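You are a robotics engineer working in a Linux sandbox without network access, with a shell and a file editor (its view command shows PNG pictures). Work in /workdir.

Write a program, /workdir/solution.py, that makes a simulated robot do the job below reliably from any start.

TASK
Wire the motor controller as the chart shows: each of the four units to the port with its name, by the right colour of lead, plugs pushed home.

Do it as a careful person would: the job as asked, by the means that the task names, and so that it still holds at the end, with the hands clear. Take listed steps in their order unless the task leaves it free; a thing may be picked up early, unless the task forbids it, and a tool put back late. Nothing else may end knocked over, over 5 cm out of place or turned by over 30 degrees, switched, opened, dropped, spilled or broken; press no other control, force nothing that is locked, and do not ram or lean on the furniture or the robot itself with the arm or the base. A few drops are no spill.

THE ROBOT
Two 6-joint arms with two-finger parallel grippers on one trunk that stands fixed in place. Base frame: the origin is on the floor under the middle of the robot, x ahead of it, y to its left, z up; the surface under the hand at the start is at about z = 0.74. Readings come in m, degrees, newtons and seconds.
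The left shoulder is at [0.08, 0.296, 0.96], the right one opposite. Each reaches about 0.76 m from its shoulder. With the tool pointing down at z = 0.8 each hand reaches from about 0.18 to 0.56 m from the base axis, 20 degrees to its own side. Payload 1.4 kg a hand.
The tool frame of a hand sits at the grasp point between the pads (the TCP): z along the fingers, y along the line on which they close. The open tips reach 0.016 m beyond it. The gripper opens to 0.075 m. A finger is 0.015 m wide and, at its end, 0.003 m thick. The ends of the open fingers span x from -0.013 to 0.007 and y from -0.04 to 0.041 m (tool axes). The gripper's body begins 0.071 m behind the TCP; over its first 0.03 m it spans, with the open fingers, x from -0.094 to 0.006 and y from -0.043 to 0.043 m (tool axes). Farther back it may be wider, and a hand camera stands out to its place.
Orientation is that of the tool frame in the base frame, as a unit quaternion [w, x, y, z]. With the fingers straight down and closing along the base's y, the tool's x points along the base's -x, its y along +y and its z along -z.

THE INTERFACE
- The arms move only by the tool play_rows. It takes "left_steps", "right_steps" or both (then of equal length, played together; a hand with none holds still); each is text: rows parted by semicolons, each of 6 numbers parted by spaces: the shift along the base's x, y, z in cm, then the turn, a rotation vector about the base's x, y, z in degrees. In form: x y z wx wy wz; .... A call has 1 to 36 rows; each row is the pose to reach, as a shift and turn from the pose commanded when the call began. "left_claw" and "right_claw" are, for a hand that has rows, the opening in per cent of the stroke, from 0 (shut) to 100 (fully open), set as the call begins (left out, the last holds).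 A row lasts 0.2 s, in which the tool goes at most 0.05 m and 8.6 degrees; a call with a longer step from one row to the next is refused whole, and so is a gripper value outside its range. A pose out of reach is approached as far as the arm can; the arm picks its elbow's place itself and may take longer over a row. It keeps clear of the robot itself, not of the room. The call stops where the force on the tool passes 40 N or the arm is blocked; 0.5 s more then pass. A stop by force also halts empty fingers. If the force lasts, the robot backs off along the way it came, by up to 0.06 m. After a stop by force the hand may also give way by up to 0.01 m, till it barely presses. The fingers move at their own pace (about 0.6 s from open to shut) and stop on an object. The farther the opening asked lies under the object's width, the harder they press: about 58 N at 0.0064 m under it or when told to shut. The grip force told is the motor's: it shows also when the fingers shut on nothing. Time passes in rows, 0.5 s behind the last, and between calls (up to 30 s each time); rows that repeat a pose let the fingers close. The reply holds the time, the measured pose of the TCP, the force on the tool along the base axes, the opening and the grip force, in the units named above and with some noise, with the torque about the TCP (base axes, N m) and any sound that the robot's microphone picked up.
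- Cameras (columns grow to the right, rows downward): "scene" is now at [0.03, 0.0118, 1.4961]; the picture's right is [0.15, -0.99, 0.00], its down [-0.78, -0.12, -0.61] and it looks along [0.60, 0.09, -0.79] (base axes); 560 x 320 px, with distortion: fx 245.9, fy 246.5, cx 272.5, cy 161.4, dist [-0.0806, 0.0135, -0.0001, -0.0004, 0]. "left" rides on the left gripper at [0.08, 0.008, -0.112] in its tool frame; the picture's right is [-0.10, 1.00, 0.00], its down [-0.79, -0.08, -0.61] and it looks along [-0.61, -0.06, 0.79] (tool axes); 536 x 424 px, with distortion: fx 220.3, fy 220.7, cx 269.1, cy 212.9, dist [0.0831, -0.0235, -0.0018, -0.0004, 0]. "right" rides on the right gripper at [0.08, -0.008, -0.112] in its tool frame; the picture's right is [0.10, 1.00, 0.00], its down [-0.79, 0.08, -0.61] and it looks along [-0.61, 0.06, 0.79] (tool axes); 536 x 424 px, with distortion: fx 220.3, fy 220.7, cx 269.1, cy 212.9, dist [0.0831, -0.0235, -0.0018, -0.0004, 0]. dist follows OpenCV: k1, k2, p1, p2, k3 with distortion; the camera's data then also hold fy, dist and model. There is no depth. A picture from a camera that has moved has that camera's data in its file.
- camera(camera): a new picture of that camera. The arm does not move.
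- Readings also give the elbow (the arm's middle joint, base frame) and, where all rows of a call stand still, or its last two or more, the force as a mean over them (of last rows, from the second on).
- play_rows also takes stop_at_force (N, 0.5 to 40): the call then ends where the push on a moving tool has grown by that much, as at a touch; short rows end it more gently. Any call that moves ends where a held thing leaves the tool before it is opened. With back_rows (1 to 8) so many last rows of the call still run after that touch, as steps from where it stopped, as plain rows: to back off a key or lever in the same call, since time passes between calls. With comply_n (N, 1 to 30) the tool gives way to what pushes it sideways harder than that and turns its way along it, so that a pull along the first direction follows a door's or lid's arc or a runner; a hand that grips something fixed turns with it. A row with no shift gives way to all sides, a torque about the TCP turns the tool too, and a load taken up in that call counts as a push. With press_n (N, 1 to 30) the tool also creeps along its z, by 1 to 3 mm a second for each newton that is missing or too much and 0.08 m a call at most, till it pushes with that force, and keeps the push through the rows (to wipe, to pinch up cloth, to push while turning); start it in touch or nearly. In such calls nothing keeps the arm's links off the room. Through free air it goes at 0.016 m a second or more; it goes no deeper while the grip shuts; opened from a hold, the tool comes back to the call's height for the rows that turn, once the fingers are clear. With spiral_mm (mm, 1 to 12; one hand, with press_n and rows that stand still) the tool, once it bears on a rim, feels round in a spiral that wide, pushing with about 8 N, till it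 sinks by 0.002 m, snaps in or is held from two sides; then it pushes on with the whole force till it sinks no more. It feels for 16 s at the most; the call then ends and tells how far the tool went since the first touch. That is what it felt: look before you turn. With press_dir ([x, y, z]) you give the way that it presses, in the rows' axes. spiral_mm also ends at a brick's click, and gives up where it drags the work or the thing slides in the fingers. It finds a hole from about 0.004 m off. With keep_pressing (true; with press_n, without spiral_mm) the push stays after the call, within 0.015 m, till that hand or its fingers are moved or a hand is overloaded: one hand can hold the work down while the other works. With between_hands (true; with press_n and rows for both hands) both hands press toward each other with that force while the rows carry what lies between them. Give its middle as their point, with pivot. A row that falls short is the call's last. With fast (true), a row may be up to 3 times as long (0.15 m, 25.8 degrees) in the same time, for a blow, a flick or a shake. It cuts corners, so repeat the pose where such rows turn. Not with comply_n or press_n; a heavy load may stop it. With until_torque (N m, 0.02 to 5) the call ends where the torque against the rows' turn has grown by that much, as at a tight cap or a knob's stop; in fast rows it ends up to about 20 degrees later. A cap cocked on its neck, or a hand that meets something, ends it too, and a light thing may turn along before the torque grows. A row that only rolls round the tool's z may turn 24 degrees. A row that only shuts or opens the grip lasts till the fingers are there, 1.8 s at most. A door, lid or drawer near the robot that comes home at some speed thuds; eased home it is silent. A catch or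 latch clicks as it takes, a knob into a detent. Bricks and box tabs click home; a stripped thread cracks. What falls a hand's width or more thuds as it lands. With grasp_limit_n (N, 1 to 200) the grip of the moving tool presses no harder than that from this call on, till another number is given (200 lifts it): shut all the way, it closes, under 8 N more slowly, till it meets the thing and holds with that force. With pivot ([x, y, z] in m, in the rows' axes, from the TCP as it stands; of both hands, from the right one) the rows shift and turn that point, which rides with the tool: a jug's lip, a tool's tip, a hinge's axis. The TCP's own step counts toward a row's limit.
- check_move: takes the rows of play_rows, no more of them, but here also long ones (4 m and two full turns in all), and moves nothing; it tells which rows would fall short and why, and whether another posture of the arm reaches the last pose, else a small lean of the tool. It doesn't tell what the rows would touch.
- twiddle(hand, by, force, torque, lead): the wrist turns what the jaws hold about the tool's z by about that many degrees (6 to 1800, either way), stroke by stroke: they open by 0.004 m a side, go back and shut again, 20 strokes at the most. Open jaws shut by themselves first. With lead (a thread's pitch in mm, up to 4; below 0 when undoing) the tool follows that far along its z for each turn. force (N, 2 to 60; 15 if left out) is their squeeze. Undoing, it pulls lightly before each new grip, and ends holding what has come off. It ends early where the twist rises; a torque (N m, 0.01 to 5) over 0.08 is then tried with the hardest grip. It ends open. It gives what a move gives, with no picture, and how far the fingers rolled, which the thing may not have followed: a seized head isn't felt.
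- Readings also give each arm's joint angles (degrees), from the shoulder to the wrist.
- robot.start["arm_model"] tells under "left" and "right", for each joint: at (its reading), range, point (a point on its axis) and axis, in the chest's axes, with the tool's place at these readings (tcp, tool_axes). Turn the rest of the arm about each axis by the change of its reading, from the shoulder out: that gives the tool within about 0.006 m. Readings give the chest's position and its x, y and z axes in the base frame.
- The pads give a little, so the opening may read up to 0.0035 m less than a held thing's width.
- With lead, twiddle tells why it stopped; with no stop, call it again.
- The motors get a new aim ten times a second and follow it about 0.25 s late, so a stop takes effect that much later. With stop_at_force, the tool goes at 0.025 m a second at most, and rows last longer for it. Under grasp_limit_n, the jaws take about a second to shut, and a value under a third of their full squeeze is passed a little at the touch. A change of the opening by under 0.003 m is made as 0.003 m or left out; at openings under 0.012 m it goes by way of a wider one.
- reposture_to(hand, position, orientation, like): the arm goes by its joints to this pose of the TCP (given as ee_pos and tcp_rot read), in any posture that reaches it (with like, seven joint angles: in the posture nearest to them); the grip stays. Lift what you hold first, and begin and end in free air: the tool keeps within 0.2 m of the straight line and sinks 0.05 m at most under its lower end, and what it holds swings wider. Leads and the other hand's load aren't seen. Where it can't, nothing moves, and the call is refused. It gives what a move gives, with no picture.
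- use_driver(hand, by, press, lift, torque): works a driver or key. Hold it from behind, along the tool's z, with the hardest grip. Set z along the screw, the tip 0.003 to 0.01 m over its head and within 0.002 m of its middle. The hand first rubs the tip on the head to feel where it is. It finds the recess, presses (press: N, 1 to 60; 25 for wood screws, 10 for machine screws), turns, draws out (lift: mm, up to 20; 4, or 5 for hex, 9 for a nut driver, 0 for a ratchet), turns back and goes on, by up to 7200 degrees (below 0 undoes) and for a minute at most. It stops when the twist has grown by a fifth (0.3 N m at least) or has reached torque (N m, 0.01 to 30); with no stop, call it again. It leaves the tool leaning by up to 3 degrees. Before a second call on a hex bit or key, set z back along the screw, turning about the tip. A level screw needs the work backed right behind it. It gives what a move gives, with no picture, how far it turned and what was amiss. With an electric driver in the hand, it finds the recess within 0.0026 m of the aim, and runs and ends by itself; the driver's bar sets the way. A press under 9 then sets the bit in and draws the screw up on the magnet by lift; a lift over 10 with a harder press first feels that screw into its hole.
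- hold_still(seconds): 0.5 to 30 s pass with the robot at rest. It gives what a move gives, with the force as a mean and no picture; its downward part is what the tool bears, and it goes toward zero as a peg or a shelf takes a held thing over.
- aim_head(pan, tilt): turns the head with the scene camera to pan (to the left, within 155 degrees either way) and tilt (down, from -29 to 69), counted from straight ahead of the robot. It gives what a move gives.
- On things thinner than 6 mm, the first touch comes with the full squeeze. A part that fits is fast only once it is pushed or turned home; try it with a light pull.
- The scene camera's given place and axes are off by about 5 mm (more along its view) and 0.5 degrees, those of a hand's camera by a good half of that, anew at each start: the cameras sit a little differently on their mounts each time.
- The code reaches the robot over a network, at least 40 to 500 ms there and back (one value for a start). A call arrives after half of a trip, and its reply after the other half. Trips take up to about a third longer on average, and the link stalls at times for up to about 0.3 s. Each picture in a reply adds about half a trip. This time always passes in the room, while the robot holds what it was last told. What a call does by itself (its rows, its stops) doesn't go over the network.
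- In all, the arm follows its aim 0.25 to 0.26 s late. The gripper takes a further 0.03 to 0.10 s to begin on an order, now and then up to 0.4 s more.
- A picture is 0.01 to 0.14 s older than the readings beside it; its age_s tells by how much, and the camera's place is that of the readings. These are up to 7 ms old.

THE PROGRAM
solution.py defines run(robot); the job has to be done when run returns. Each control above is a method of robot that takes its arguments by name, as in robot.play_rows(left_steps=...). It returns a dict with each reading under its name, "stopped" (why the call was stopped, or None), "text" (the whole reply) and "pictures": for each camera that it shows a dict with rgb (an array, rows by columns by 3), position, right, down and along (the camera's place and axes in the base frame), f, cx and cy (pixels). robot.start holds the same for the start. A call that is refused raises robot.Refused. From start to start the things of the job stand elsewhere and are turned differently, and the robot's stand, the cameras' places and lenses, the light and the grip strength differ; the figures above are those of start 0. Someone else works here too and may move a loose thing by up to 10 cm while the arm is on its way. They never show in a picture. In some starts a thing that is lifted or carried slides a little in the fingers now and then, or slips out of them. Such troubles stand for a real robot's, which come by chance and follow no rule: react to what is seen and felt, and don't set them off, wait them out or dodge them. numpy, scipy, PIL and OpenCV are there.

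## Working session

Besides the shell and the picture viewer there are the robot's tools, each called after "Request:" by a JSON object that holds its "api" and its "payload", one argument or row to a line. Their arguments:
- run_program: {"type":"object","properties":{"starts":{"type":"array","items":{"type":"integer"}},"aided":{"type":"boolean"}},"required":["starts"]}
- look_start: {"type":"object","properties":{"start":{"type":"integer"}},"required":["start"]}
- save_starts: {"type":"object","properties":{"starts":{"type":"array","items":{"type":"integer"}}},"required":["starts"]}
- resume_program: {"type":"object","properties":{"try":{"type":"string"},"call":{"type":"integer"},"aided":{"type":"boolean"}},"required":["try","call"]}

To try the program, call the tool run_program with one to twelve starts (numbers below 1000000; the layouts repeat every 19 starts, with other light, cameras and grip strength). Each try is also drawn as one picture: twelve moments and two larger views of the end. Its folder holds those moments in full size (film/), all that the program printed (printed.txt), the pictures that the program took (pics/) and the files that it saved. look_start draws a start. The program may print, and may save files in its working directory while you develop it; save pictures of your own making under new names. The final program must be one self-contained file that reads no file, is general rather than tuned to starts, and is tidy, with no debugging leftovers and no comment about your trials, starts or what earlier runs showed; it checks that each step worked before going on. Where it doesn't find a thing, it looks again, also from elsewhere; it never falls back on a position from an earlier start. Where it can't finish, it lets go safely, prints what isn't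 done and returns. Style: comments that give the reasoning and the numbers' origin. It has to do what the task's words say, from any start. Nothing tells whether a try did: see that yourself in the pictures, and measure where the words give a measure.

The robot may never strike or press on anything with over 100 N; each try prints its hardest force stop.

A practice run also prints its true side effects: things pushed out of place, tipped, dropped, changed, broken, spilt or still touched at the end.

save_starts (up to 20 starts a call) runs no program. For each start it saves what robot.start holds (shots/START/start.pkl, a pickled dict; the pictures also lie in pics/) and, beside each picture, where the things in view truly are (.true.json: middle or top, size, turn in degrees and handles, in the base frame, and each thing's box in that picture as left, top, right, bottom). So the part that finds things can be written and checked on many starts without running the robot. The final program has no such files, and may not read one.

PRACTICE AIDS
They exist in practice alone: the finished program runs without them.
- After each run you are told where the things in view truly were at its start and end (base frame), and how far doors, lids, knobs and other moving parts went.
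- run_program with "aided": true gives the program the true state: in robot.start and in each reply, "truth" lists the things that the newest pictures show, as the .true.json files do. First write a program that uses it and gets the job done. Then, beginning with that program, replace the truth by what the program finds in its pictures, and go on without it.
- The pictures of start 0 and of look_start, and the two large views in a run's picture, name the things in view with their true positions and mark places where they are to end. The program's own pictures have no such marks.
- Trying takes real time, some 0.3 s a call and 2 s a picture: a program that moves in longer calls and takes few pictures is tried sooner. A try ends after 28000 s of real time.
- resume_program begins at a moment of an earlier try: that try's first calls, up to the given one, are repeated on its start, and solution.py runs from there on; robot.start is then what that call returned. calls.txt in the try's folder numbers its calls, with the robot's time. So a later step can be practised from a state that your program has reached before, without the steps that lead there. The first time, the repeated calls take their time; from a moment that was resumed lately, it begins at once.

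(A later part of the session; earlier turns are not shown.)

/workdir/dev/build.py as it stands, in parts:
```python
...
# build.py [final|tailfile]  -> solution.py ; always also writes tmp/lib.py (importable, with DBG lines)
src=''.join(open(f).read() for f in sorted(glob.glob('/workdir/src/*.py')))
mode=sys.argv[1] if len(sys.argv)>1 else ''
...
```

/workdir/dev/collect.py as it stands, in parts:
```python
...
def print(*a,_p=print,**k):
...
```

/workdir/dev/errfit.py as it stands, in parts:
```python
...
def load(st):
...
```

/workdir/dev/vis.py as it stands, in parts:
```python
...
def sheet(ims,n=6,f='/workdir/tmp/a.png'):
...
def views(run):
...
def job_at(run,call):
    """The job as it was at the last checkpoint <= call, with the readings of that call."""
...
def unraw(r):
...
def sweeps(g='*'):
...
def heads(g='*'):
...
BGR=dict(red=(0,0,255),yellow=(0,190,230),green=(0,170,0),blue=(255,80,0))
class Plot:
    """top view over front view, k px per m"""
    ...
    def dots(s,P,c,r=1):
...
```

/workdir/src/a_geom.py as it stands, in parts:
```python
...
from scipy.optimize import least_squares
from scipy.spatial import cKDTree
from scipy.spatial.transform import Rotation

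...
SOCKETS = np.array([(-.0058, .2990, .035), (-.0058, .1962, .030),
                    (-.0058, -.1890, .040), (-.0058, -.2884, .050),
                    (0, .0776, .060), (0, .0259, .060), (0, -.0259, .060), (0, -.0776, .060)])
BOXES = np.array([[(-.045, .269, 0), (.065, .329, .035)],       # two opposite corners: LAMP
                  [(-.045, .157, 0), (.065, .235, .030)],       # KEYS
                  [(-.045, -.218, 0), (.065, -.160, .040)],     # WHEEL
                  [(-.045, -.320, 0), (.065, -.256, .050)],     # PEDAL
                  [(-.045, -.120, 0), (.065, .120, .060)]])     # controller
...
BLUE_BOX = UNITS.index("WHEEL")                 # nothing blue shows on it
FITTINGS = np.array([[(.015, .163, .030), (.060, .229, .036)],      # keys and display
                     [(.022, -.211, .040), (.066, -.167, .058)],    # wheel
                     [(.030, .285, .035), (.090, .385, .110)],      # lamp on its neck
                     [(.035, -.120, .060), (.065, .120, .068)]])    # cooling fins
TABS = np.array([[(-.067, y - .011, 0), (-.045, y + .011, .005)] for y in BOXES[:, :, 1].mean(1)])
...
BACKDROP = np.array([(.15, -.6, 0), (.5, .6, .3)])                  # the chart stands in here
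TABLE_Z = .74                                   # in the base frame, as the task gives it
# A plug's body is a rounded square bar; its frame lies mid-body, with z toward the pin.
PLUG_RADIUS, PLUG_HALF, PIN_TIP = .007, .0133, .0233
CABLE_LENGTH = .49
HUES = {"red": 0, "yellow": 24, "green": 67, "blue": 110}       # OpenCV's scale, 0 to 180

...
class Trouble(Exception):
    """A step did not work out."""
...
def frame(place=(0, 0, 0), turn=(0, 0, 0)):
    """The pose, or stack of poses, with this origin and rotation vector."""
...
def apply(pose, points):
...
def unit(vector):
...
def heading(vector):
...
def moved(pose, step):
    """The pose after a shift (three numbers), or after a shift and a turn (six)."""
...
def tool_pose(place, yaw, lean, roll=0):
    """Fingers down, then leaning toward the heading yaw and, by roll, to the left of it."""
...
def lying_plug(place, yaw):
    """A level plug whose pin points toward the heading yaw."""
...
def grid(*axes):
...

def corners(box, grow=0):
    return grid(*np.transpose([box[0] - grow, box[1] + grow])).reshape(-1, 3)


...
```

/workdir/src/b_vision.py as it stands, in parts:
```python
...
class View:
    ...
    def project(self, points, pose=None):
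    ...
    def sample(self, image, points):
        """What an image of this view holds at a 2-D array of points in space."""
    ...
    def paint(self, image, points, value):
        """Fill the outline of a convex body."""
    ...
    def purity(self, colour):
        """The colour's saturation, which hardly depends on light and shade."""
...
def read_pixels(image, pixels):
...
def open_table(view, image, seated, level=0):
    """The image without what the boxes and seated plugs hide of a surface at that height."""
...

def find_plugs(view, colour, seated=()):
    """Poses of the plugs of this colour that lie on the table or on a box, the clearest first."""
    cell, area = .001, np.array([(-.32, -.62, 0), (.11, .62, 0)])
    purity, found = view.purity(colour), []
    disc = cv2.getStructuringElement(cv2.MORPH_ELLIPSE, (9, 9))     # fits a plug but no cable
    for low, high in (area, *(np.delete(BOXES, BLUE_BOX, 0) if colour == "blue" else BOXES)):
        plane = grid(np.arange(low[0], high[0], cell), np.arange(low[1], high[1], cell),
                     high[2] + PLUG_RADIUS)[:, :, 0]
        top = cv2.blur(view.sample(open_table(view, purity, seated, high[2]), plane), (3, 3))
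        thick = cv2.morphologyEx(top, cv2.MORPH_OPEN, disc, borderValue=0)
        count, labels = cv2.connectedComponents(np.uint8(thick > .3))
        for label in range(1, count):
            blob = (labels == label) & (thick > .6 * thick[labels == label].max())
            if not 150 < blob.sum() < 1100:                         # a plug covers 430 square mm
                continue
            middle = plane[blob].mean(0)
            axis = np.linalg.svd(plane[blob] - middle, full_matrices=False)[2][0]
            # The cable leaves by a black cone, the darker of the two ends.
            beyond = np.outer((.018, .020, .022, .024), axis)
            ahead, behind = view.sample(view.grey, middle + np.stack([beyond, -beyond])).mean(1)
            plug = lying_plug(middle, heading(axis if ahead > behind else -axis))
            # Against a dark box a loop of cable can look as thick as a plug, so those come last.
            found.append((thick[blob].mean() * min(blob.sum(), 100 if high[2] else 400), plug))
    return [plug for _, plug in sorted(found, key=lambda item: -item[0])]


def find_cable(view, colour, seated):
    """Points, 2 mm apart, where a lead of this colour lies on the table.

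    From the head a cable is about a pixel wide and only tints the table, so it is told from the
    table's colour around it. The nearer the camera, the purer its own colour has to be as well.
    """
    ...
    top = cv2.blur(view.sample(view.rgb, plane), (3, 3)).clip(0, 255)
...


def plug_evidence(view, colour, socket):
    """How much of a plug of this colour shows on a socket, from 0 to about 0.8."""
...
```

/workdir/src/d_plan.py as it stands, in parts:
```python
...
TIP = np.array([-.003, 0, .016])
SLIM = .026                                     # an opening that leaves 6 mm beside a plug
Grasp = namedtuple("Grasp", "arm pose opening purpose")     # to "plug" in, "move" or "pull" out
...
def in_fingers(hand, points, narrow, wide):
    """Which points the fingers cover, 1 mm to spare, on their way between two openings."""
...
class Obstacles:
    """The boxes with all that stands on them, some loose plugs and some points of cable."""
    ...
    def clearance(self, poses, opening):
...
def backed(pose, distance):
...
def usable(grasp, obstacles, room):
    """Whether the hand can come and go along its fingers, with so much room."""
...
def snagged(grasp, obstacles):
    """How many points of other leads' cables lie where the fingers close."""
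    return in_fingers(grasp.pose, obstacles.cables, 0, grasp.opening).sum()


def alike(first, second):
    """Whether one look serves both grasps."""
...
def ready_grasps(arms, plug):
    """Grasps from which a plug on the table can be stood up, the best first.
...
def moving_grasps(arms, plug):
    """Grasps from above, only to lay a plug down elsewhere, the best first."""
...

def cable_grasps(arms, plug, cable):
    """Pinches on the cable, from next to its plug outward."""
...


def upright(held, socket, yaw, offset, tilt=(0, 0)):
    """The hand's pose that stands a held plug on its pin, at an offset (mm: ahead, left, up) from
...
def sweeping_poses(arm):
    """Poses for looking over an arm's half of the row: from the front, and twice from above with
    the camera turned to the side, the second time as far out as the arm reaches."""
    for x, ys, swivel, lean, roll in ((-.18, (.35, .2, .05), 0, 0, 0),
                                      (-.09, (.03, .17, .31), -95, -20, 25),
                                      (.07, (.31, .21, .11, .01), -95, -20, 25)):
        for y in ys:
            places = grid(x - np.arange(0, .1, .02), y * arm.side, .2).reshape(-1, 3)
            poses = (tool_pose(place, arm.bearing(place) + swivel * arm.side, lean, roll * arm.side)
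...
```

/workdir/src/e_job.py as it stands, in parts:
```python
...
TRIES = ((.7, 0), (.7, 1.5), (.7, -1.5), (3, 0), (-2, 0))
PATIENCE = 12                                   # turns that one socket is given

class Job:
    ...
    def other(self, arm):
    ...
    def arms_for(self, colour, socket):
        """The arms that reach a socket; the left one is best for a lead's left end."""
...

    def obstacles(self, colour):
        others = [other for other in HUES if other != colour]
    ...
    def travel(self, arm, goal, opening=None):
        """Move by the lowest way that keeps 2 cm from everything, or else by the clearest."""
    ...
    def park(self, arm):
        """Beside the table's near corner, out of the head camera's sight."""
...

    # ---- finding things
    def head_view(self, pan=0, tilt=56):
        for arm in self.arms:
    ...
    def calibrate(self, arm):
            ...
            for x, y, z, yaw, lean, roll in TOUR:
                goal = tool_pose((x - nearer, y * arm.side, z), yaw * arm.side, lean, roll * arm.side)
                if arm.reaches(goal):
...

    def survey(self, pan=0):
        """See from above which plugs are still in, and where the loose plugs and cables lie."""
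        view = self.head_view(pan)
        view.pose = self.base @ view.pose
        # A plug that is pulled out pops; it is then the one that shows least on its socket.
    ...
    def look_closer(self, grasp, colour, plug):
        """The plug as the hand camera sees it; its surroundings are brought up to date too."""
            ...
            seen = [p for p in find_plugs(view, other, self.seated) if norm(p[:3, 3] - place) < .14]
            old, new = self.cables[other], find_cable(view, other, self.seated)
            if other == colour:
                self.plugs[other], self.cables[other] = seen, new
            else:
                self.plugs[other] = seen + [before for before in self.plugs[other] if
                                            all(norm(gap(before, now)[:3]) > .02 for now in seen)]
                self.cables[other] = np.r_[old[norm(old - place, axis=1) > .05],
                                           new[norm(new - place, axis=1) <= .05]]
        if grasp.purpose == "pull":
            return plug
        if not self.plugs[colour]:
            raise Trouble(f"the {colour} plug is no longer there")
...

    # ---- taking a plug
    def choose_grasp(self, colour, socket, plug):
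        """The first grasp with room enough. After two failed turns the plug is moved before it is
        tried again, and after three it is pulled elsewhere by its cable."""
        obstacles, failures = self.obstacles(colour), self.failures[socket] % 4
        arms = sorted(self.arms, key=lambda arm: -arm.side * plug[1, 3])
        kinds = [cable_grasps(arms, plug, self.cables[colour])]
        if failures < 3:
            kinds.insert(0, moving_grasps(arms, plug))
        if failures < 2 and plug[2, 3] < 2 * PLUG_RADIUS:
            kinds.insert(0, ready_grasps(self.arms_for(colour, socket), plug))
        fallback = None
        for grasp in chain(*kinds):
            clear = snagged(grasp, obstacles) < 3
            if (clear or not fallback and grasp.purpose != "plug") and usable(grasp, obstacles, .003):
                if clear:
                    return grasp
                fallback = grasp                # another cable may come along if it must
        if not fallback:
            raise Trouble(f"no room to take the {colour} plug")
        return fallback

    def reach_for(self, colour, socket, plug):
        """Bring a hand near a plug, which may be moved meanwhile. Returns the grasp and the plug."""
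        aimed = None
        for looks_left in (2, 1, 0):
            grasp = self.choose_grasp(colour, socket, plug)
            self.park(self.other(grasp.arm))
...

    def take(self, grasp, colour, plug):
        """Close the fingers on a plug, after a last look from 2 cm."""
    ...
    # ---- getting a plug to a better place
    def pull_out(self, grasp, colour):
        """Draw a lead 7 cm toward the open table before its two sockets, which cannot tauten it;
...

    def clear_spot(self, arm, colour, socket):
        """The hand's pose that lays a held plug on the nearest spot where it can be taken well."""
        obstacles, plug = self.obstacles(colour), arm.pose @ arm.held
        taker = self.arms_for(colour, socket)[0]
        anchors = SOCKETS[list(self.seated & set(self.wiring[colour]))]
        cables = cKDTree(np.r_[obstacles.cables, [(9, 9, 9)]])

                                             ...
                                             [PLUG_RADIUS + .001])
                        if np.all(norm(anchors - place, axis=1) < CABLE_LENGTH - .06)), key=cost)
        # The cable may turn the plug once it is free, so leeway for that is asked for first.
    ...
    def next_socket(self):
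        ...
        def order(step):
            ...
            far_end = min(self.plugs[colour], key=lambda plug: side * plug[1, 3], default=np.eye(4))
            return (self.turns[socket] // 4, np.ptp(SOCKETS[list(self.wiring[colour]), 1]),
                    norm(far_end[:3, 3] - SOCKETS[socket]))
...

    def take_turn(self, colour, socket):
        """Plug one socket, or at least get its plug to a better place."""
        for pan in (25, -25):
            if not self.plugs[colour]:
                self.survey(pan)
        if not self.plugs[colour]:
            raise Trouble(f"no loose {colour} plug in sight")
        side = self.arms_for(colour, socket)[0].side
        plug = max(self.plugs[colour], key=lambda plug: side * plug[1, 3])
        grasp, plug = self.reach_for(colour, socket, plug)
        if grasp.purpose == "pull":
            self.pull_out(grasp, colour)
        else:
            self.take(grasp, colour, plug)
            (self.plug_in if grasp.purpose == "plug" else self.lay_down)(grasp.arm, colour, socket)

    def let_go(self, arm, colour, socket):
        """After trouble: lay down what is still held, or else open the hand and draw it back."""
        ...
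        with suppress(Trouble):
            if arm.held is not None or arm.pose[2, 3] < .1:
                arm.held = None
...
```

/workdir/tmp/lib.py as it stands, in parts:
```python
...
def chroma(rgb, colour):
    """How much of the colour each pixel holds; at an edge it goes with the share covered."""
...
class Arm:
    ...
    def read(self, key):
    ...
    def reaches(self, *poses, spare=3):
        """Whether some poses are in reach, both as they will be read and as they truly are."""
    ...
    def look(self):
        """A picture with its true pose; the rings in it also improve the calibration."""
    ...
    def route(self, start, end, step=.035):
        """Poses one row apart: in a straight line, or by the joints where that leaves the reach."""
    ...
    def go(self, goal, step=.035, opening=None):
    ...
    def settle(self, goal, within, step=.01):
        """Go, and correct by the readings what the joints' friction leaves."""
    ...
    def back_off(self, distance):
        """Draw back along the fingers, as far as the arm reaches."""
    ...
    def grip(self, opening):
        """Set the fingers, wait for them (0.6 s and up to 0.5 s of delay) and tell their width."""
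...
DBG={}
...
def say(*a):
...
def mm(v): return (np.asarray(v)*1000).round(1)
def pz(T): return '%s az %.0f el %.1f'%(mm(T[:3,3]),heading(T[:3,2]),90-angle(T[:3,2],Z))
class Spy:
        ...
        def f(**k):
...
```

View /workdir/tmp/a.png

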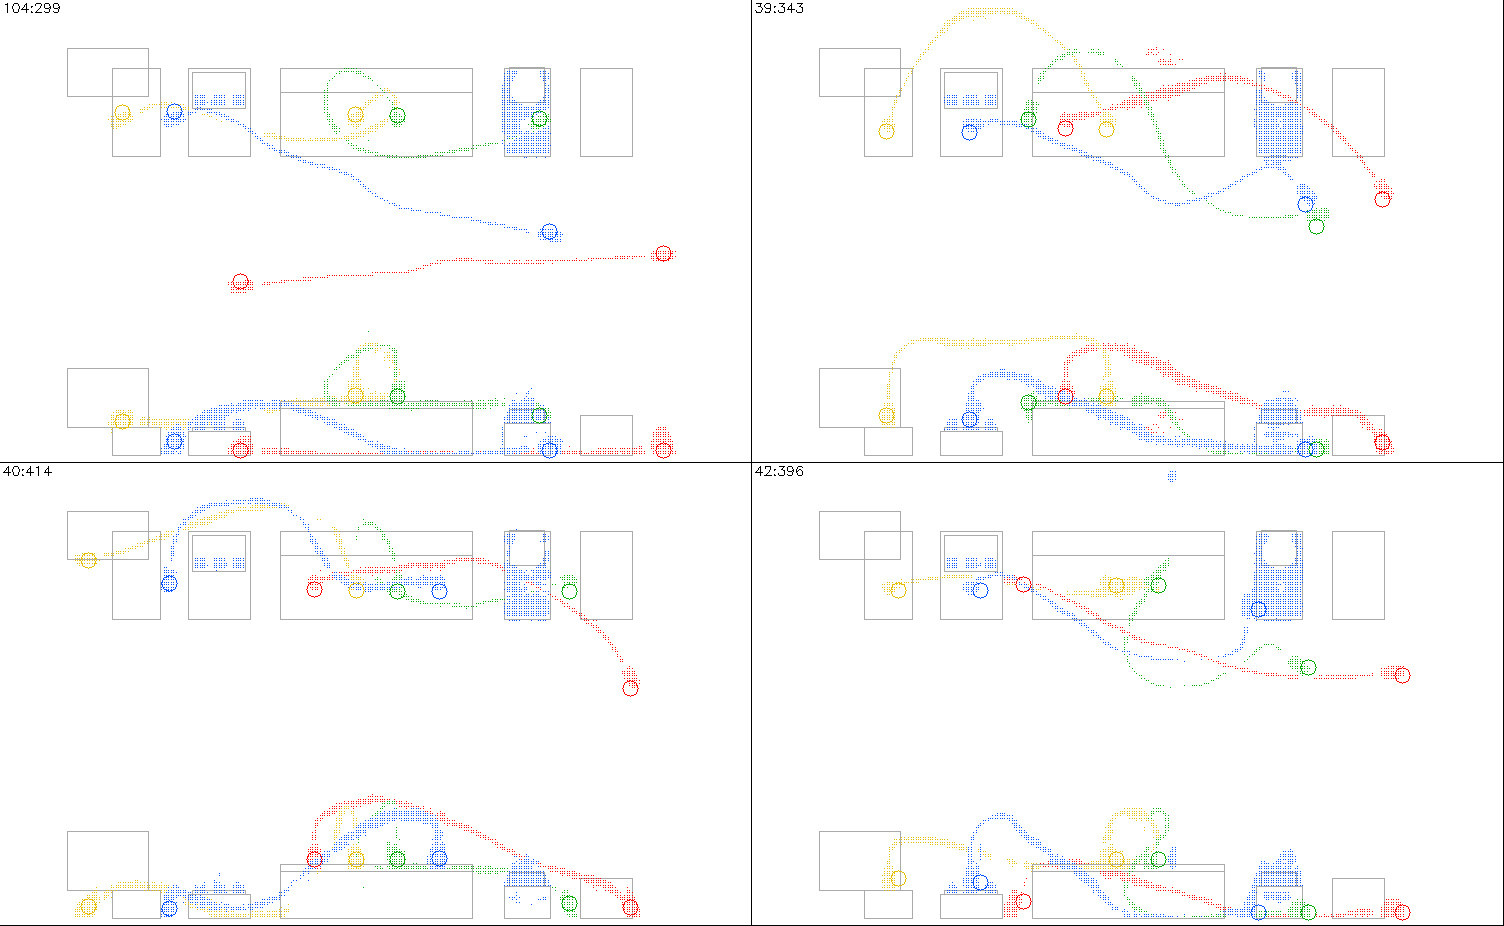

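```bash
cd /workdir && python - <<'E'
def rep(p,*pairs):
    p='/workdir/src/'+p; s=open(p).read()
    for a,b in zip(pairs[::2],pairs[1::2]):
        if isinstance(a,tuple):
            i=s.index(a[0]); j=s.index(a[1],i); s=s[:i]+b+s[j:]
        else:
            assert s.count(a)==1,a; s=s.replace(a,b)
    open(p,'w').write(s)
open('/workdir/dev/rep.py','w').write('''def rep(p,*pairs):
    p='/workdir/src/'+p; s=open(p).read()
    for a,b in zip(pairs[::2],pairs[1::2]):
        if isinstance(a,tuple):
            i=s.index(a[0]); j=s.index(a[1],i); s=s[:i]+b+s[j:]
        else:
            assert s.count(a)==1,a; s=s.replace(a,b)
    open(p,'w').write(s)
''')
rep('a_geom.py','''TABLE_Z = .74 ''','''TABLE = np.array([(-9, -9, -9), (9, 9, 0)])
TABLE_Z = .74 ''',
'from scipy.spatial import cKDTree\n','from scipy.sparse.csgraph import dijkstra\nfrom scipy.spatial import cKDTree\n',
'''def corners(box, grow=0):''','''def inside(box, points, grow=0):
    return np.all((points > box[0] - grow) & (points < box[1] + grow), -1)


def corners(box, grow=0):''')
rep('b_vision.py','''def plug_evidence(''','''def carve_leads(views, seated):
    """For each colour the points in space, 3 mm apart, that have it in some views from the hands:
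    in two thirds of those that can see them, and in one more."""
    colours = [np.dstack([np.clip((view.purity(colour) - .1) / .2, 0, 1) for colour in HUES])
               for view in views]
    free = np.ones_like(views[0].grey)
    views[0].paint(free, apply(views[0].pose, SHUT_HAND), 0)
    leads = {colour: [] for colour in HUES}
    for level in np.arange(.003, .18, .003):
        layer = grid(np.arange(-.29, .13, .003), np.arange(-.5, .5, .003), level)[:, :, 0]
        votes = 0
        for view, image in zip(views, colours):
            pixels = view.project(layer)
            sees = read_pixels(open_table(view, free, seated, level), pixels)
            sees *= norm(layer - view.pose[:3, 3], axis=2) < .42    # a cable is two pixels wide
            votes = votes + sees[..., None] * (read_pixels(image, pixels) - 2 / 3)
        # Blue things throw their colour on the space above them.
        for box in (BOXES[BLUE_BOX], *FITTINGS[:2]):
            votes[inside(box, layer, (.007, .007, .035)), list(HUES).index("blue")] = 0
        for k, colour in enumerate(HUES):
            leads[colour].append(layer[votes[..., k] > 1])
    return {colour: np.vstack(layers) for colour, layers in leads.items()}


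def follow_lead(points, root):
    """Beads on the middle line of a lead, and how far along it each lies from a root."""
    tree = cKDTree(points)
    beads = .007 * np.unique(np.round(points / .007), axis=0)
    for _ in range(3):
        beads = np.array([points[near].mean(0) for near in tree.query_ball_point(beads, .011)])
    beads = np.r_[[root], beads]
    hops = norm(beads[:, None] - beads, axis=2)
    # Hidden stretches are jumped for a toll in whole metres, so the remainder is still the length.
    toll, along = np.divmod(dijkstra(hops + (hops // .025) ** 2, indices=0), 1)
    return beads[toll < 20], along[toll < 20]


def plug_evidence(''')
rep('a_geom.py','''HUES = {''','''SHUT_HAND = np.array([(0, -.2, 1), (-1.1, 1, 1), (1.1, 1, 1)])  # what it hides from its own camera
HUES = {''')
rep('d_plan.py',('def cable_grasps(','def upright('),'''def cable_grasps(arms, beads, along, skip):
    """Pinches on a lead, each with its place along it, from so far short of its end backward."""
    pieces = {}
    for distance in np.arange(skip, along.max() - .1, .015):
        k = np.abs(along.max() - distance - along).argmin()
        piece = beads[norm(beads - beads[k], axis=1) < .016]
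        _, spread, axes = np.linalg.svd(piece - piece.mean(0))
        if len(piece) > 4 and spread[0] > 3 * spread[1]:                # one plain strand
            pieces[distance] = beads[k], axes[0], along[k]
    options = sorted(product(pieces, (0, -12, 12, -25, 25, -40, 40), (0, -15, 15, -30, 30, 45),
                             (0, -20, 20)), key=lambda option: np.abs(option) @ (1000, 1.5, .5, 2))
    for (distance, roll, lean, askew), arm, flip in product(options, arms, (0, 180)):
        place, course, length = pieces[distance]
        pose = tool_pose(place, heading(course) + flip + askew, lean, roll) @ frame(-TIP)
        if abs(pose[:3, 0] @ course) > .7:
            # The tips pass the cable by 8 mm, or stop on what it lies on.
            floor = max(box[1, 2] for box in (TABLE, *TABS, *BOXES, *FITTINGS)
                        if inside(box, place, (.004, .004, 1)) and box[1, 2] < place[2])
            past = unit(pose[:3, 2] - (pose[:3, 2] @ course) * course)
            pose = moved(pose, past * min(.008, (place[2] - floor) / max(-past[2], .1)))
            yield Grasp(arm, pose, .016, "pull"), length


def pulling_way(grasp, goal, anchors, length):
    """The hand's stops that take a pinched cable over the boxes and down to a goal on the table.

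    length is the cable between the pinch and a seated plug. A fifth of it is left slack, as it may
    have to pass round other plugs.
    """
    start = apply(grasp.pose, TIP)
    height = max(start[2] + .02, .14 if start[0] > TABS[0, 1, 0] else 0)
    stops = np.array([(*start[:2], height), (*goal, height), (*goal, .015)])
    for anchor in anchors:
        spans = norm(stops - anchor, axis=1, keepdims=True)
        stops = anchor + (stops - anchor) * np.minimum(max(.8 * length, norm(start - anchor)) / spans, 1)
    return [moved(grasp.pose, stop - start) for stop in stops]


''')
E
python dev/build.py lib; cd dev; cat > t_carve.py <<'E'
from vis import *
import time
out=[]
for s in sweeps(*sys.argv[1:]):
    t=time.time(); V=[unraw(r) for r in s['views']]
    T={(t['name'],tuple(t['centre'])) for v in V for t in v.truth if 'plug' in t['name']}
    out.append(dict(name=s['run'].split('start')[1]+':%d'%s['call'],run=s['run'],end=s['end'],seated=s['seated'],colour=s['colour'],leads=carve_leads(V,s['seated']),truth=[(n,apply(V[0].base,c)) for n,c in T]))
print(round(time.time()-t,1))
pickle.dump(out,open('../tmp/carve.pkl','wb'))
E
python t_carve.py
cat > t_c3.py <<'E'
from vis import *
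import time
D=pickle.load(open('../tmp/carve.pkl','rb')); ims=[]
for i,d in enumerate(D):
    job,_=job_at(d['run'],d['end']); c=d['colour']; t=time.time()
    pl=Plot(d['name'],520)
    for o in HUES:
        if o!=c: pl.dots(d['leads'][o][::3],tuple(160+x*.37 for x in BGR[o]),0)
    for n,p in d['truth']:
        if c in n: pl.dots([p],c,6)
    anchors=SOCKETS[list(d['seated']&set(job.wiring[c]))]+.04*Z; P=d['leads'][c]
    root=anchors[0] if len(anchors) else P[P[:,1].argmin()]
    beads,along=follow_lead(P,root); pl.dots(beads,c,1)
    obs=Obstacles(d['seated'],cables=[d['leads'][o] for o in HUES if o!=c],more=[TABLE]); res='none'; n=0
    for g,length in cable_grasps(job.arms,beads,along,.045):
        n+=1
        if usable(g._replace(pose=moved(g.pose,.006*Z)),obs,.003) and snagged(g,obs)<3:
            p=apply(g.pose,TIP); way=pulling_way(g,(-.2,(2*p[1]+SOCKETS[list(job.wiring[c]),1].mean())/3),anchors,length)
            if g.arm.reaches(*way) and obs.clearance(way,g.opening)>.005:
                res='%s from end %.0f %s -> %s'%(g.arm.name[0],1000*(along.max()-length),pz(g.pose),mm(apply(way[-1],TIP)).round())
                pl.dots([p],(0,0,0),4); pl.dots([apply(w,TIP) for w in way],(255,0,255),2); break
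    print(i,d['name'],c[0],len(anchors),'len %.2f'%along.max(),n,res,'%.0fs'%(time.time()-t)); ims.append(pl.im)
sheet([ims[int(i)] for i in sys.argv[1:]] or ims[:12],3)
E
python t_c3.py
```

```text
8.5
0 104:136 g 1 len 0.51 4 r from end 46 [ -21.1 -172.4   71.3] az 111 el -90.0 -> [-200. -149.   15.] 0s
1 104:240 y 1 len 0.33 22 l from end 61 [  9.3 272.5  55.8] az -95 el -90.0 -> [-167.  200.   29.] 0s
2 104:299 b 0 len 0.55 2 l from end 83 [  5.7 192.7  62.9] az -113 el -90.0 -> [-200.  146.   15.] 0s
3 38:137 g 1 len 0.50 3 r from end 45 [-116.7 -304.5   16. ] az -35 el -90.0 -> [-200. -240.   15.] 0s
4 38:236 y 1 len 0.51 25 l from end 45 [-62.8 305.7  37.4] az -6 el -45.0 -> [-200.  257.   15.] 0s
5 38:330 b 1 len 0.50 41 l from end 78 [-23.6 250.9  32. ] az -90 el -60.0 -> [-199.  179.   15.] 0s
6 38:427 r 1 len 0.51 3 r from end 45 [ -77.8 -298.2   42.9] az 39 el -90.0 -> [-200. -233.   15.] 0s
7 39:81 g 0 len 0.55 2905 l from end 120 [83.8 55.8 69. ] az -45 el -61.1 -> [-200.   -0.   15.] 1s
8 39:250 b 1 len 0.54 11 r from end 45 [ -93.1 -225.4   15.4] az 45 el -75.0 -> [-200. -127.   15.] 0s
9 39:343 r 1 len 0.51 12 r from end 44 [ -69.1 -305.8   42.6] az 36 el -60.0 -> [-200. -235.   15.] 0s
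10 40:119 g 1 len 0.27 90 r from end 60 [  -6.2 -201.7   62.3] az 18 el -78.0 -> [-142. -129.   40.] 0s
11 40:219 y 1 len 0.51 1767 l from end 135 [ 57.1 258.4  41.4] az 22 el -65.0 -> [-200.  226.   15.] 1s
12 40:317 b 1 len 0.50 4747 l from end 224 [ 89.5 115.7  41.5] az -48 el -47.7 -> [-162.   61.   31.] 3s
13 40:414 r 1 len 0.51 3 r from end 46 [ -87.1 -300.7   41.1] az 33 el -90.0 -> [-200. -234.   15.] 0s
14 41:79 g 0 len 0.55 335 l from end 89 [31.5 41.2 80.4] az -49 el -60.0 -> [-200.  -14.   15.] 0s
15 41:264 b 1 len 0.51 1070 l from end 134 [-58.1 152.2  41.3] az -78 el -75.0 -> [-200.  117.   15.] 1s
16 41:409 r 1 len 0.51 3 r from end 45 [ -80.5 -330.4   41.9] az 45 el -90.0 -> [-200. -254.   15.] 0s
17 42:125 g 1 len 0.36 16 r from end 58 [  17.5 -198.4   73.4] az -57 el -60.0 -> [-186. -161.   21.] 0s
18 42:338 b 1 len 0.58 17 l from end 111 [ -73.  -143.8   12.4] az -16 el -60.0 -> [-200.  -78.   15.] 0s
19 42:396 r 0 len 0.56 613 l from end 136 [-35.6  48.2  76. ] az 57 el -90.0 -> [-200.   -1.   15.] 1s
```

```bash
cd /workdir/dev; python t_c3.py 1 2 7 10 11 12 14 17 19 >/dev/null
```

```text
(no output)
```

View /workdir/tmp/a.png

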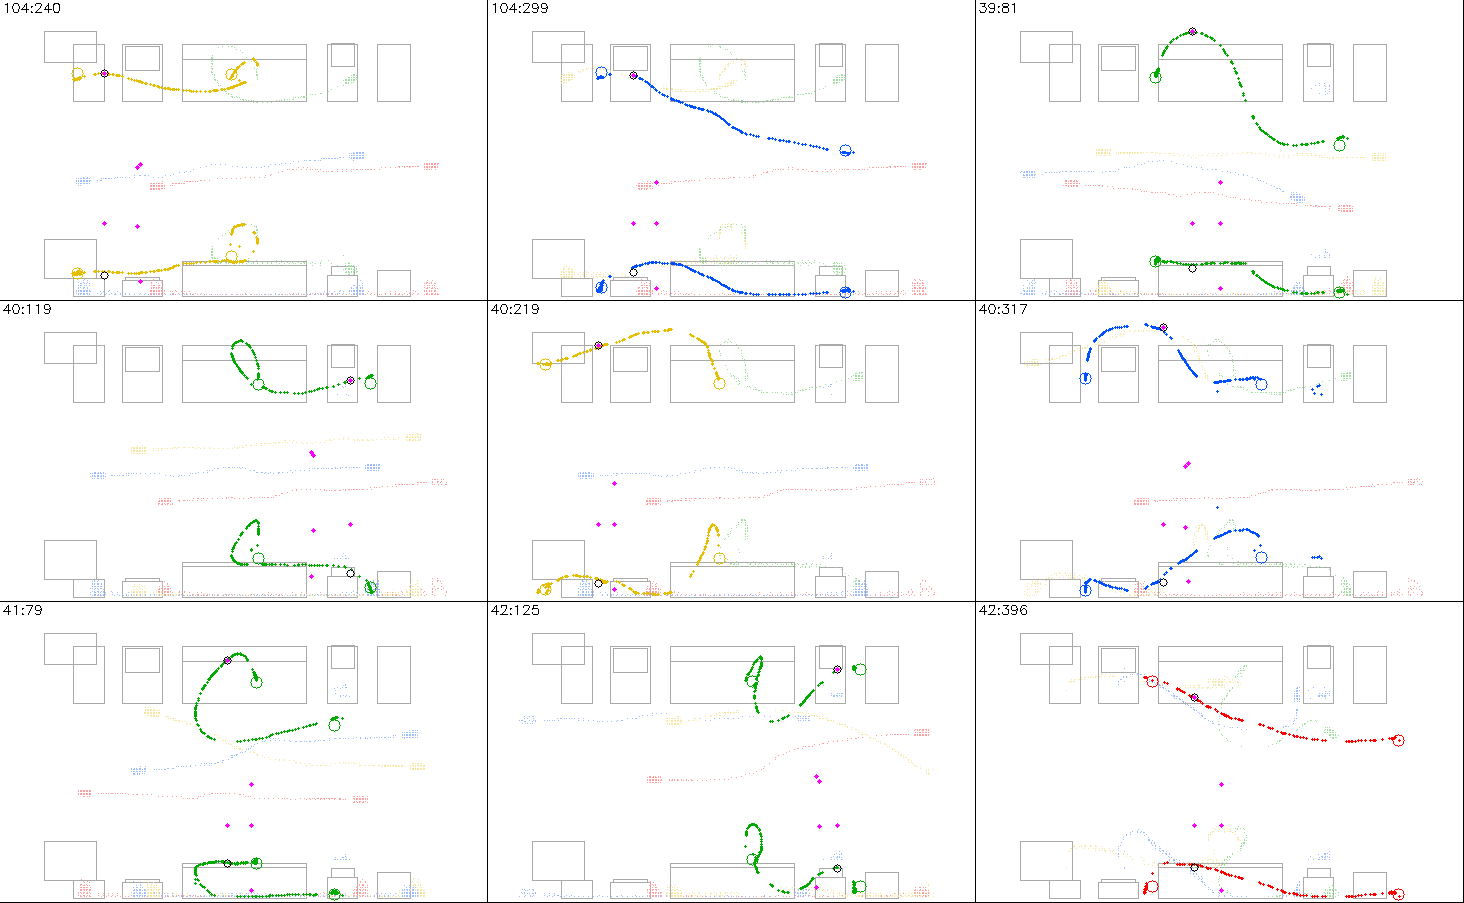

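```bash
cd /workdir/dev && cat > t_head.py <<'E'
from vis import *
n=0;miss=[];false=[];ims=[]
for h in heads(*sys.argv[1:]):
    v=unraw(h)
    for c in HUES:
        T=[apply(v.base,t['centre']) for t in v.truth if t['name']==c+' plug']; F=find_plugs(v,c,h['seated'])
        for t in T:
            if t[2]<.012 and t[0]<-.04:
                n+=1
                if not any(norm(f[:3,3]-t)<.015 for f in F): miss.append((h['run'][-3:],h['call'],c[0],*mm(t).round()))
        false+=[(h['run'][-3:],h['call'],c[0],*mm(f[:3,3]).round()) for f in F if not any(norm(f[:3,3]-t)<.025 for t in T)]
print(n,'miss',*['%s:%d %s %d,%d,%d;'%m for m in miss]); print('false',len(false),*['%s:%d %s %d,%d,%d;'%m for m in false[:15]])
E
python t_head.py; python - <<'E'
from rep import rep
rep('b_vision.py',('def find_plugs(','def find_cable('),'''def find_plugs(view, colour, seated):
    """Poses of the plugs of this colour that lie on the table before the boxes, the clearest first."""
    plane = grid(np.arange(-.32, 0, .001), np.arange(-.62, .62, .001), PLUG_RADIUS)[:, :, 0]
    top = view.sample(open_table(view, view.purity(colour), seated, PLUG_RADIUS), plane)
    disc = cv2.getStructuringElement(cv2.MORPH_ELLIPSE, (9, 9))     # fits a plug but no cable
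    thick = cv2.morphologyEx(cv2.blur(top, (3, 3)), cv2.MORPH_OPEN, disc, borderValue=0)
    count, labels = cv2.connectedComponents(np.uint8(thick > .3))
    found = []
    for label in range(1, count):
        blob = (labels == label) & (thick > .6 * thick[labels == label].max())
        if 150 < blob.sum() < 1100:                                 # a plug covers 430 square mm
            middle = plane[blob].mean(0)
            axis = np.linalg.svd(plane[blob] - middle, full_matrices=False)[2][0]
            # The cable leaves by a black cone, the darker of the two ends.
            beyond = np.outer((.018, .020, .022, .024), axis)
            ahead, behind = view.sample(view.grey, middle + np.stack([beyond, -beyond])).mean(1)
            found.append((thick[blob].mean() * min(blob.sum(), 400),
                          lying_plug(middle, heading(axis if ahead > behind else -axis))))
    return [plug for _, plug in sorted(found, key=lambda item: -item[0])]


''','(.007, .007, .035)','(.007, .007, .04)')
E
python build.py lib; python t_head.py
```

```text
265 miss 104:99 g -45,-122,7; t42:62 r -106,-377,7; t42:101 r -106,-377,7; t42:125 y -185,-399,7; t42:207 r -106,-377,7; t42:285 r -106,-377,7;
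false 75 104:219 y 22,-97,67; 104:240 y 12,144,7; 104:240 y -29,109,67; 104:240 y -13,6,67; 104:240 y -2,-7,67; 104:299 y -24,57,67; 104:379 r 48,-1,67; 104:379 y -29,53,67; 104:379 y -17,7,67; 104:414 y -30,51,67; 104:414 y -31,107,67; 104:414 y -18,7,67; t38:312 b 56,-54,67; t38:312 b -7,56,67; t38:312 b 52,5,67;
265 miss 104:99 g -45,-122,7; t42:62 r -106,-377,7; t42:101 r -106,-377,7; t42:125 y -185,-399,7; t42:207 r -106,-377,7; t42:285 r -106,-377,7;
false 9 t38:217 y -62,183,7; t39:250 b -62,-186,7; t39:250 b -58,-5,7; t39:325 b -60,-186,7; t39:325 b -59,-4,7; t39:343 b -60,-187,7; t39:343 b -59,-4,7; t41:159 y -60,3,7; t42:125 y -58,-96,7;
```

```bash
cd /workdir/dev && cat > t_hv.py <<'E'
# t_hv.py GLOB start:call:colourletter:x:y ...
from vis import *
H={(h['run'].split('start')[1],h['call']):h for h in heads(sys.argv[1])}; ims=[];ims2=[]
for a in sys.argv[2:]:
    s,c,col,x,y=a.split(':'); h=H[s,int(c)]; v=unraw(h); col=[k for k in HUES if k[0]==col][0]
    plane=grid(int(x)/1e3-np.arange(-.04,.04,.001),int(y)/1e3-np.arange(-.04,.04,.001),.007)[:,:,0]
    top=v.sample(open_table(v,v.purity(col),h['seated'],.007),plane)
    thick=cv2.morphologyEx(cv2.blur(top,(3,3)),cv2.MORPH_OPEN,cv2.getStructuringElement(cv2.MORPH_ELLIPSE,(9,9)))
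    print(a,'max purity %.2f thick %.2f chroma %.0f'%(top.max(),thick.max(),v.sample(chroma(v.rgb,col),plane)[thick>.9*thick.max()].mean()))
    ims.append(cv2.resize(v.sample(v.rgb,plane).clip(0,255).astype(np.uint8)[...,::-1],(200,200))); ims2.append(cv2.resize(np.dstack([(top*300).clip(0,255).astype(np.uint8)]*3),(200,200)))
sheet(ims+ims2,len(ims))
E
python t_hv.py '032*' 104:99:g:-45:-122 42:62:r:-106:-377 42:125:y:-185:-399 38:217:y:-62:183 39:250:b:-62:-186 39:250:b:-58:-5 41:159:y:-60:3
```

```text
104:99:g:-45:-122 max purity 0.53 thick 0.38 chroma 49
42:62:r:-106:-377 max purity 0.60 thick 0.56 chroma 69
42:125:y:-185:-399 max purity 0.67 thick 0.61 chroma 98
38:217:y:-62:183 max purity 0.50 thick 0.32 chroma 40
39:250:b:-62:-186 max purity 0.66 thick 0.63 chroma 80
39:250:b:-58:-5 max purity 0.51 thick 0.38 chroma 35
41:159:y:-60:3 max purity 0.59 thick 0.41 chroma 58
```

View /workdir/tmp/a.png

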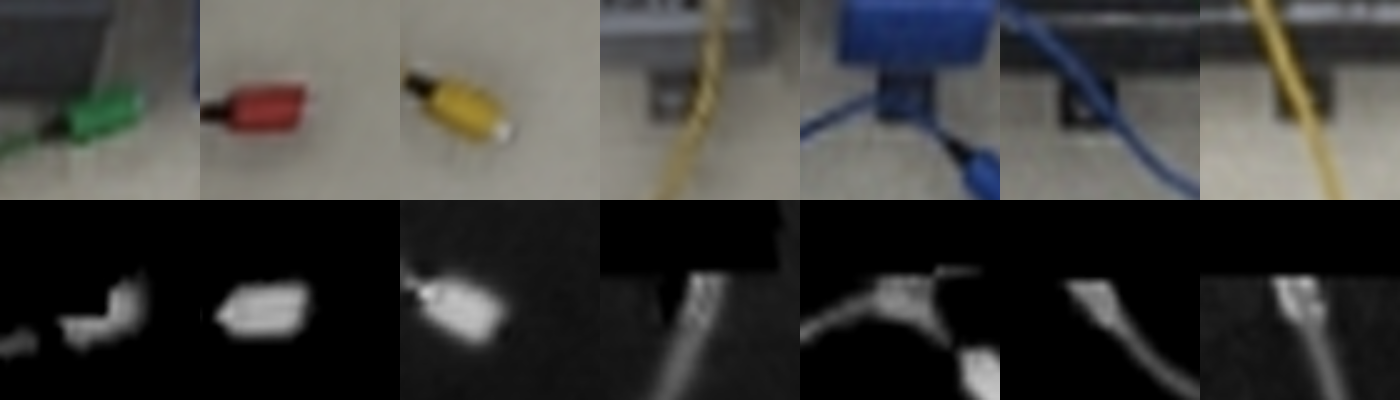

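```bash
cd /workdir/dev && python - <<'E'
from rep import rep
rep('d_plan.py',
'''(-.18, (.35, .2, .05), 0, 0, 0),
                                      (-.09, (.03, .17, .31), -95, -20, 25),
                                      (.07, (.31, .21, .11, .01), -95, -20, 25)):''',
'''(-.16, (.35, .2, .05), .16, 0, 15, 0),
                                         (-.09, (.03, .17, .31), .2, -95, -20, 25),
                                         (.07, (.31, .21, .11, .01), .2, -95, -20, 25)):''',
'for x, ys, swivel, lean, roll in','for x, ys, z, swivel, lean, roll in','y * arm.side, .2)','y * arm.side, z)',
('def pulling_way(','def upright('),'''def pulling_way(grasp, goal, anchors, length):
    """The hand's stops that take a pinched cable clear of the boxes and down to a goal (x, y).

    length is the cable between the pinch and a seated plug. A fifth of it is left slack, as it may
    have to pass round other plugs.
    """
    start = apply(grasp.pose, TIP)
    height = max(start[2] + .025, .14 if start[0] > TABS[0, 1, 0] else 0)
    stops = np.array([(*start[:2], height), (*goal, height), (*goal, .025)])
    for anchor in anchors:
        tether = max(.8 * length, norm(start - anchor))
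        stops = anchor + unit(stops - anchor) * norm(stops - anchor, axis=1)[:, None].clip(0, tether)
    return [moved(grasp.pose, stop - start) for stop in stops]


''')
rep('e_job.py',
'PATIENCE = 12 ','PATIENCE = 18 ',
'''            old, new = self.cables[other], find_cable(view, other, self.seated)
            if other == colour:
                self.plugs[other], self.cables[other] = seen, new
            else:
''','''            if other == colour:
                self.plugs[other] = seen
            else:
                old, new = self.cables[other], find_cable(view, other, self.seated)
''',
'''        if grasp.purpose == "pull":
            return plug
''','',
('    def choose_grasp(','    def take('),'''    def choose_grasp(self, colour, socket, plug):
        """The first grasp with room enough, if any. After two failed turns the plug is moved before
        it is tried again."""
        obstacles = self.obstacles(colour)
        grasps = moving_grasps(self.arms_near(plug[:3, 3]), plug)
        if self.failures[socket] % 4 < 2:
            grasps = chain(ready_grasps(self.arms_for(colour, socket), plug), grasps)
        return next((grasp for grasp in grasps
                     if not snagged(grasp, obstacles) and usable(grasp, obstacles, .003)), None)

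    def reach_for(self, colour, socket, plug):
        """Bring a hand near a plug, which may be moved meanwhile. Returns the grasp, or None if
        there is no room for one, and the plug."""
        aimed = None
        for looks_left in (2, 1, 0):
            grasp = self.choose_grasp(colour, socket, plug)
            if not grasp:
                break
            self.approach(grasp)
            if not looks_left or aimed and alike(aimed, grasp):
                break
            aimed, plug = grasp, self.look_closer(grasp, colour, plug)
        if grasp: say('  grasp', grasp.arm.name, grasp.purpose, pz(grasp.pose)) #DBG
        return grasp, plug

''',
'''    def obstacles(self, colour):''','''    def arms_near(self, place):
        return self.arms if place[1] > 0 else self.arms[::-1]

    def anchors(self, colour):
        """Where the cable leaves a lead's seated plugs."""
        return SOCKETS[list(self.seated & set(self.wiring[colour]))] + .04 * Z

    def obstacles(self, colour):''',
'''    # ---- finding things
''','''    def approach(self, grasp):
        self.park(self.other(grasp.arm))
        self.travel(grasp.arm, backed(grasp.pose, .06), grasp.opening)

    # ---- finding things
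''',
'''    # ---- taking a plug
''','''    def trace_leads(self):
        """Look over the whole row with both hand cameras, and find the leads in space."""
        views = []
        say('SWEEP', '-', *sorted(self.seated)) #DBG
        for arm in self.arms:
            self.park(self.other(arm))
            for goal in sweeping_poses(arm):
                self.travel(arm, goal, 0)
                views.append(arm.look())
        say('SWEPT') #DBG
        return carve_leads(views, self.seated)

    # ---- taking a plug
''',
('    def pull_out(','    def clear_spot('),'''    def choose_pull(self, colour, socket, leads):
        """A pinch on a lead near its loose end, and the hand's way from there to the open table.
        Each time it starts at another distance from the end, so that a miss is not repeated."""
        points, anchors = leads.pop(colour), self.anchors(colour)
        if not len(points):
            raise Trouble(f"the {colour} lead is not in sight")
        side = self.arms_for(colour, socket)[0].side
        beads, along = follow_lead(points, [*anchors, points[np.argmin(side * points[:, 1])]][0])
        obstacles = Obstacles(self.seated, cables=leads.values(), more=[TABLE])
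        middle = SOCKETS[list(self.wiring[colour]), 1].mean()
        for grasp, length in cable_grasps(self.arms_near(beads[along.argmax()]), beads, along,
                                          .045 + .02 * (self.failures[socket] % 3)):
            # The tips may brush what the cable lies on.
            raised = grasp._replace(pose=moved(grasp.pose, .006 * Z))
            if usable(raised, obstacles, .003) and not snagged(grasp, obstacles):
                x, y = grasp.pose[:2, 3]        # in the open already, it is drawn along the row
                aside = (middle - y) / 3 if x > -.15 else np.copysign(.07, middle - y)
                way = pulling_way(grasp, (-.2, y + aside), anchors, length)
                poses = [pose for leg in zip(way, way[1:]) for pose in grasp.arm.route(*leg, .015)]
                if grasp.arm.reaches(*way) and obstacles.clearance(poses, grasp.opening) > .004:
                    say('  pinch', grasp.arm.name, pz(grasp.pose), mm([length, along.max()]), mm(way[-1][:3, 3])) #DBG
                    return grasp, way
        raise Trouble(f"no room to take the {colour} lead")

    def pull_out(self, colour, socket):
        """Draw a plug that is hidden or hemmed in onto the open table by its cable."""
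        grasp, way = self.choose_pull(colour, socket, self.trace_leads())
        arm = grasp.arm
        self.approach(grasp)
        arm.look()                              # calibrates the arm for this posture
        arm.settle(backed(grasp.pose, .02), .0015)
        arm.go(grasp.pose, .006)
        width = arm.grip(0)
        say('  drag', width) #DBG
        if not .001 < width < .008:
            raise Trouble(f"the fingers closed to {width * 1000:.0f} mm, not on the {colour} cable")
        for stop in way:
            arm.go(stop, .015)
            say('   way', arm.read('grip_width'), arm.read('ft_force')) #DBG
        arm.grip(SLIM)
        arm.back_off(.05)

''',
'''        taker = self.arms_for(colour, socket)[0]
        anchors = SOCKETS[list(self.seated & set(self.wiring[colour]))]
''','''        taker, anchors = self.arms_for(colour, socket)[0], self.anchors(colour)
''','CABLE_LENGTH - .06','CABLE_LENGTH - .05',
'self.turns[socket] // 4','self.turns[socket] // 6',
('    def take_turn(','    def let_go('),'''    def take_turn(self, colour, socket):
        """Plug one socket, or at least get its plug to a better place: by the cable if the plug is
        not seen, if there is no room to take it, or after three failed turns."""
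        side, grasp = self.arms_for(colour, socket)[0].side, None
        if self.plugs[colour] and self.failures[socket] % 4 < 3:
            plug = max(self.plugs[colour], key=lambda plug: side * plug[1, 3])
            grasp, plug = self.reach_for(colour, socket, plug)
        if grasp:
            self.take(grasp, colour, plug)
            (self.plug_in if grasp.purpose == "plug" else self.lay_down)(grasp.arm, colour, socket)
        else:
            self.pull_out(colour, socket)

''',
'arm.pose[2, 3] < .1:','arm.pose[2, 3] < .22:',
'def survey(self, pan=0):','def survey(self):','view = self.head_view(pan)\n','view = self.head_view()\n')
rep('d_plan.py','''    """How many points of other leads' cables lie where the fingers close."""
    return in_fingers(grasp.pose, obstacles.cables, 0, grasp.opening).sum()''','''    """Whether another lead, and not just a stray point or two, lies where the fingers close."""
    return in_fingers(grasp.pose, obstacles.cables, 0, grasp.opening).sum() > 2''')
E
python build.py final; python lint.py; python build.py /workdir/dev/inject.py; cat > t_c4.py <<'E'
from vis import *
import time
for d in pickle.load(open('../tmp/carve.pkl','rb')):
    job,_=job_at(d['run'],d['end']); job.seated=d['seated']; t=time.time(); o=d['name']
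    for c in HUES:
        for k in set(job.wiring[c])-job.seated:
            try: g,w=job.choose_pull(c,k,dict(d['leads'])); o+=' +'
            except Trouble as e: o+=' -'+c
    print(o,'%.0fs'%(time.time()-t),end='; ')
print([len(list(sweeping_poses(a))) for a in job.arms])
E
python t_c4.py
```

```text
1361 lines
undefined []
unused ['_', '__init__', 'run']
attrs unused []
long [412]
dbg []
1459 lines
104:136 + + + + + + + 0s; 104:240 + + + + + + 0s; 104:299 + + + + + + 0s; 38:137 + + + + + + + 0s; 38:236 + + + + + + 0s; 38:330 + + + + + 0s; 38:427 + + + + 0s; 39:81 + + + + + + -blue + 1s; 39:250 + + + + + 1s; 39:343 + + + + 1s; 40:119 + + + + + + + 0s; 40:219 + + + + + + 1s; 40:317 + + + + + 7s; 40:414 + + + + 6s; 41:79 + + + + + + + + 0s; 41:264 + + + + + 2s; 41:409 + + + + 2s; 42:125 + + + + + + + 1s; 42:338 + + + + 0s; 42:396 + + + + 0s; [10, 9]
```

```bash
cd /workdir/dev && python - <<'E'
from vis import *
D=pickle.load(open('../tmp/carve.pkl','rb'))
for d in D:
    job,_=job_at(d['run'],d['end'])
    for c in HUES:
        if d['seated']&set(job.wiring[c]): continue
        P=d['leads'][c]
        for side in (1,-1):
            r=P[np.argmin(side*P[:,1])]; b,a=follow_lead(P,r)
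            if not .5<a.max()<.58: print(d['name'],c,side,mm(r),round(a.max(),2),mm(b[a.argmax()]))
E
```

```text
39:81 blue 1 [ -17. -209.   75.] 0.03 [ -20.  -178.7   77. ]
41:79 green -1 [-56.  94.  24.] 0.34 [ -71.9 -179.3   10.3]
41:264 green -1 [-53. 169.  24.] 0.29 [ -0.5 -13.5  77.9]
41:409 green -1 [-53. 169.  27.] 0.28 [  3.6 -13.8  70.7]
42:125 blue 1 [ -29. -212.   75.] 0.3 [-76.1  43.    3. ]
```

```bash
cd /workdir/dev && python - <<'E'
from rep import rep
rep('e_job.py','''        side = self.arms_for(colour, socket)[0].side
        beads, along = follow_lead(points, [*anchors, points[np.argmin(side * points[:, 1])]][0])
''','''        # With both ends loose, start at the far one; the outermost points may be strays.
        order = np.argsort(self.arms_for(colour, socket)[0].side * points[:, 1])
        beads, along = follow_lead(points, [*anchors, points[order[len(order) // 20]]][0])
''')
rep('b_vision.py','Poses of the plugs of this colour that lie on the table before the boxes, the clearest first.','Poses of the plugs of this colour on the table before the boxes, the clearest first.')
E
python build.py /workdir/dev/inject.py
```

```text
1460 lines
```

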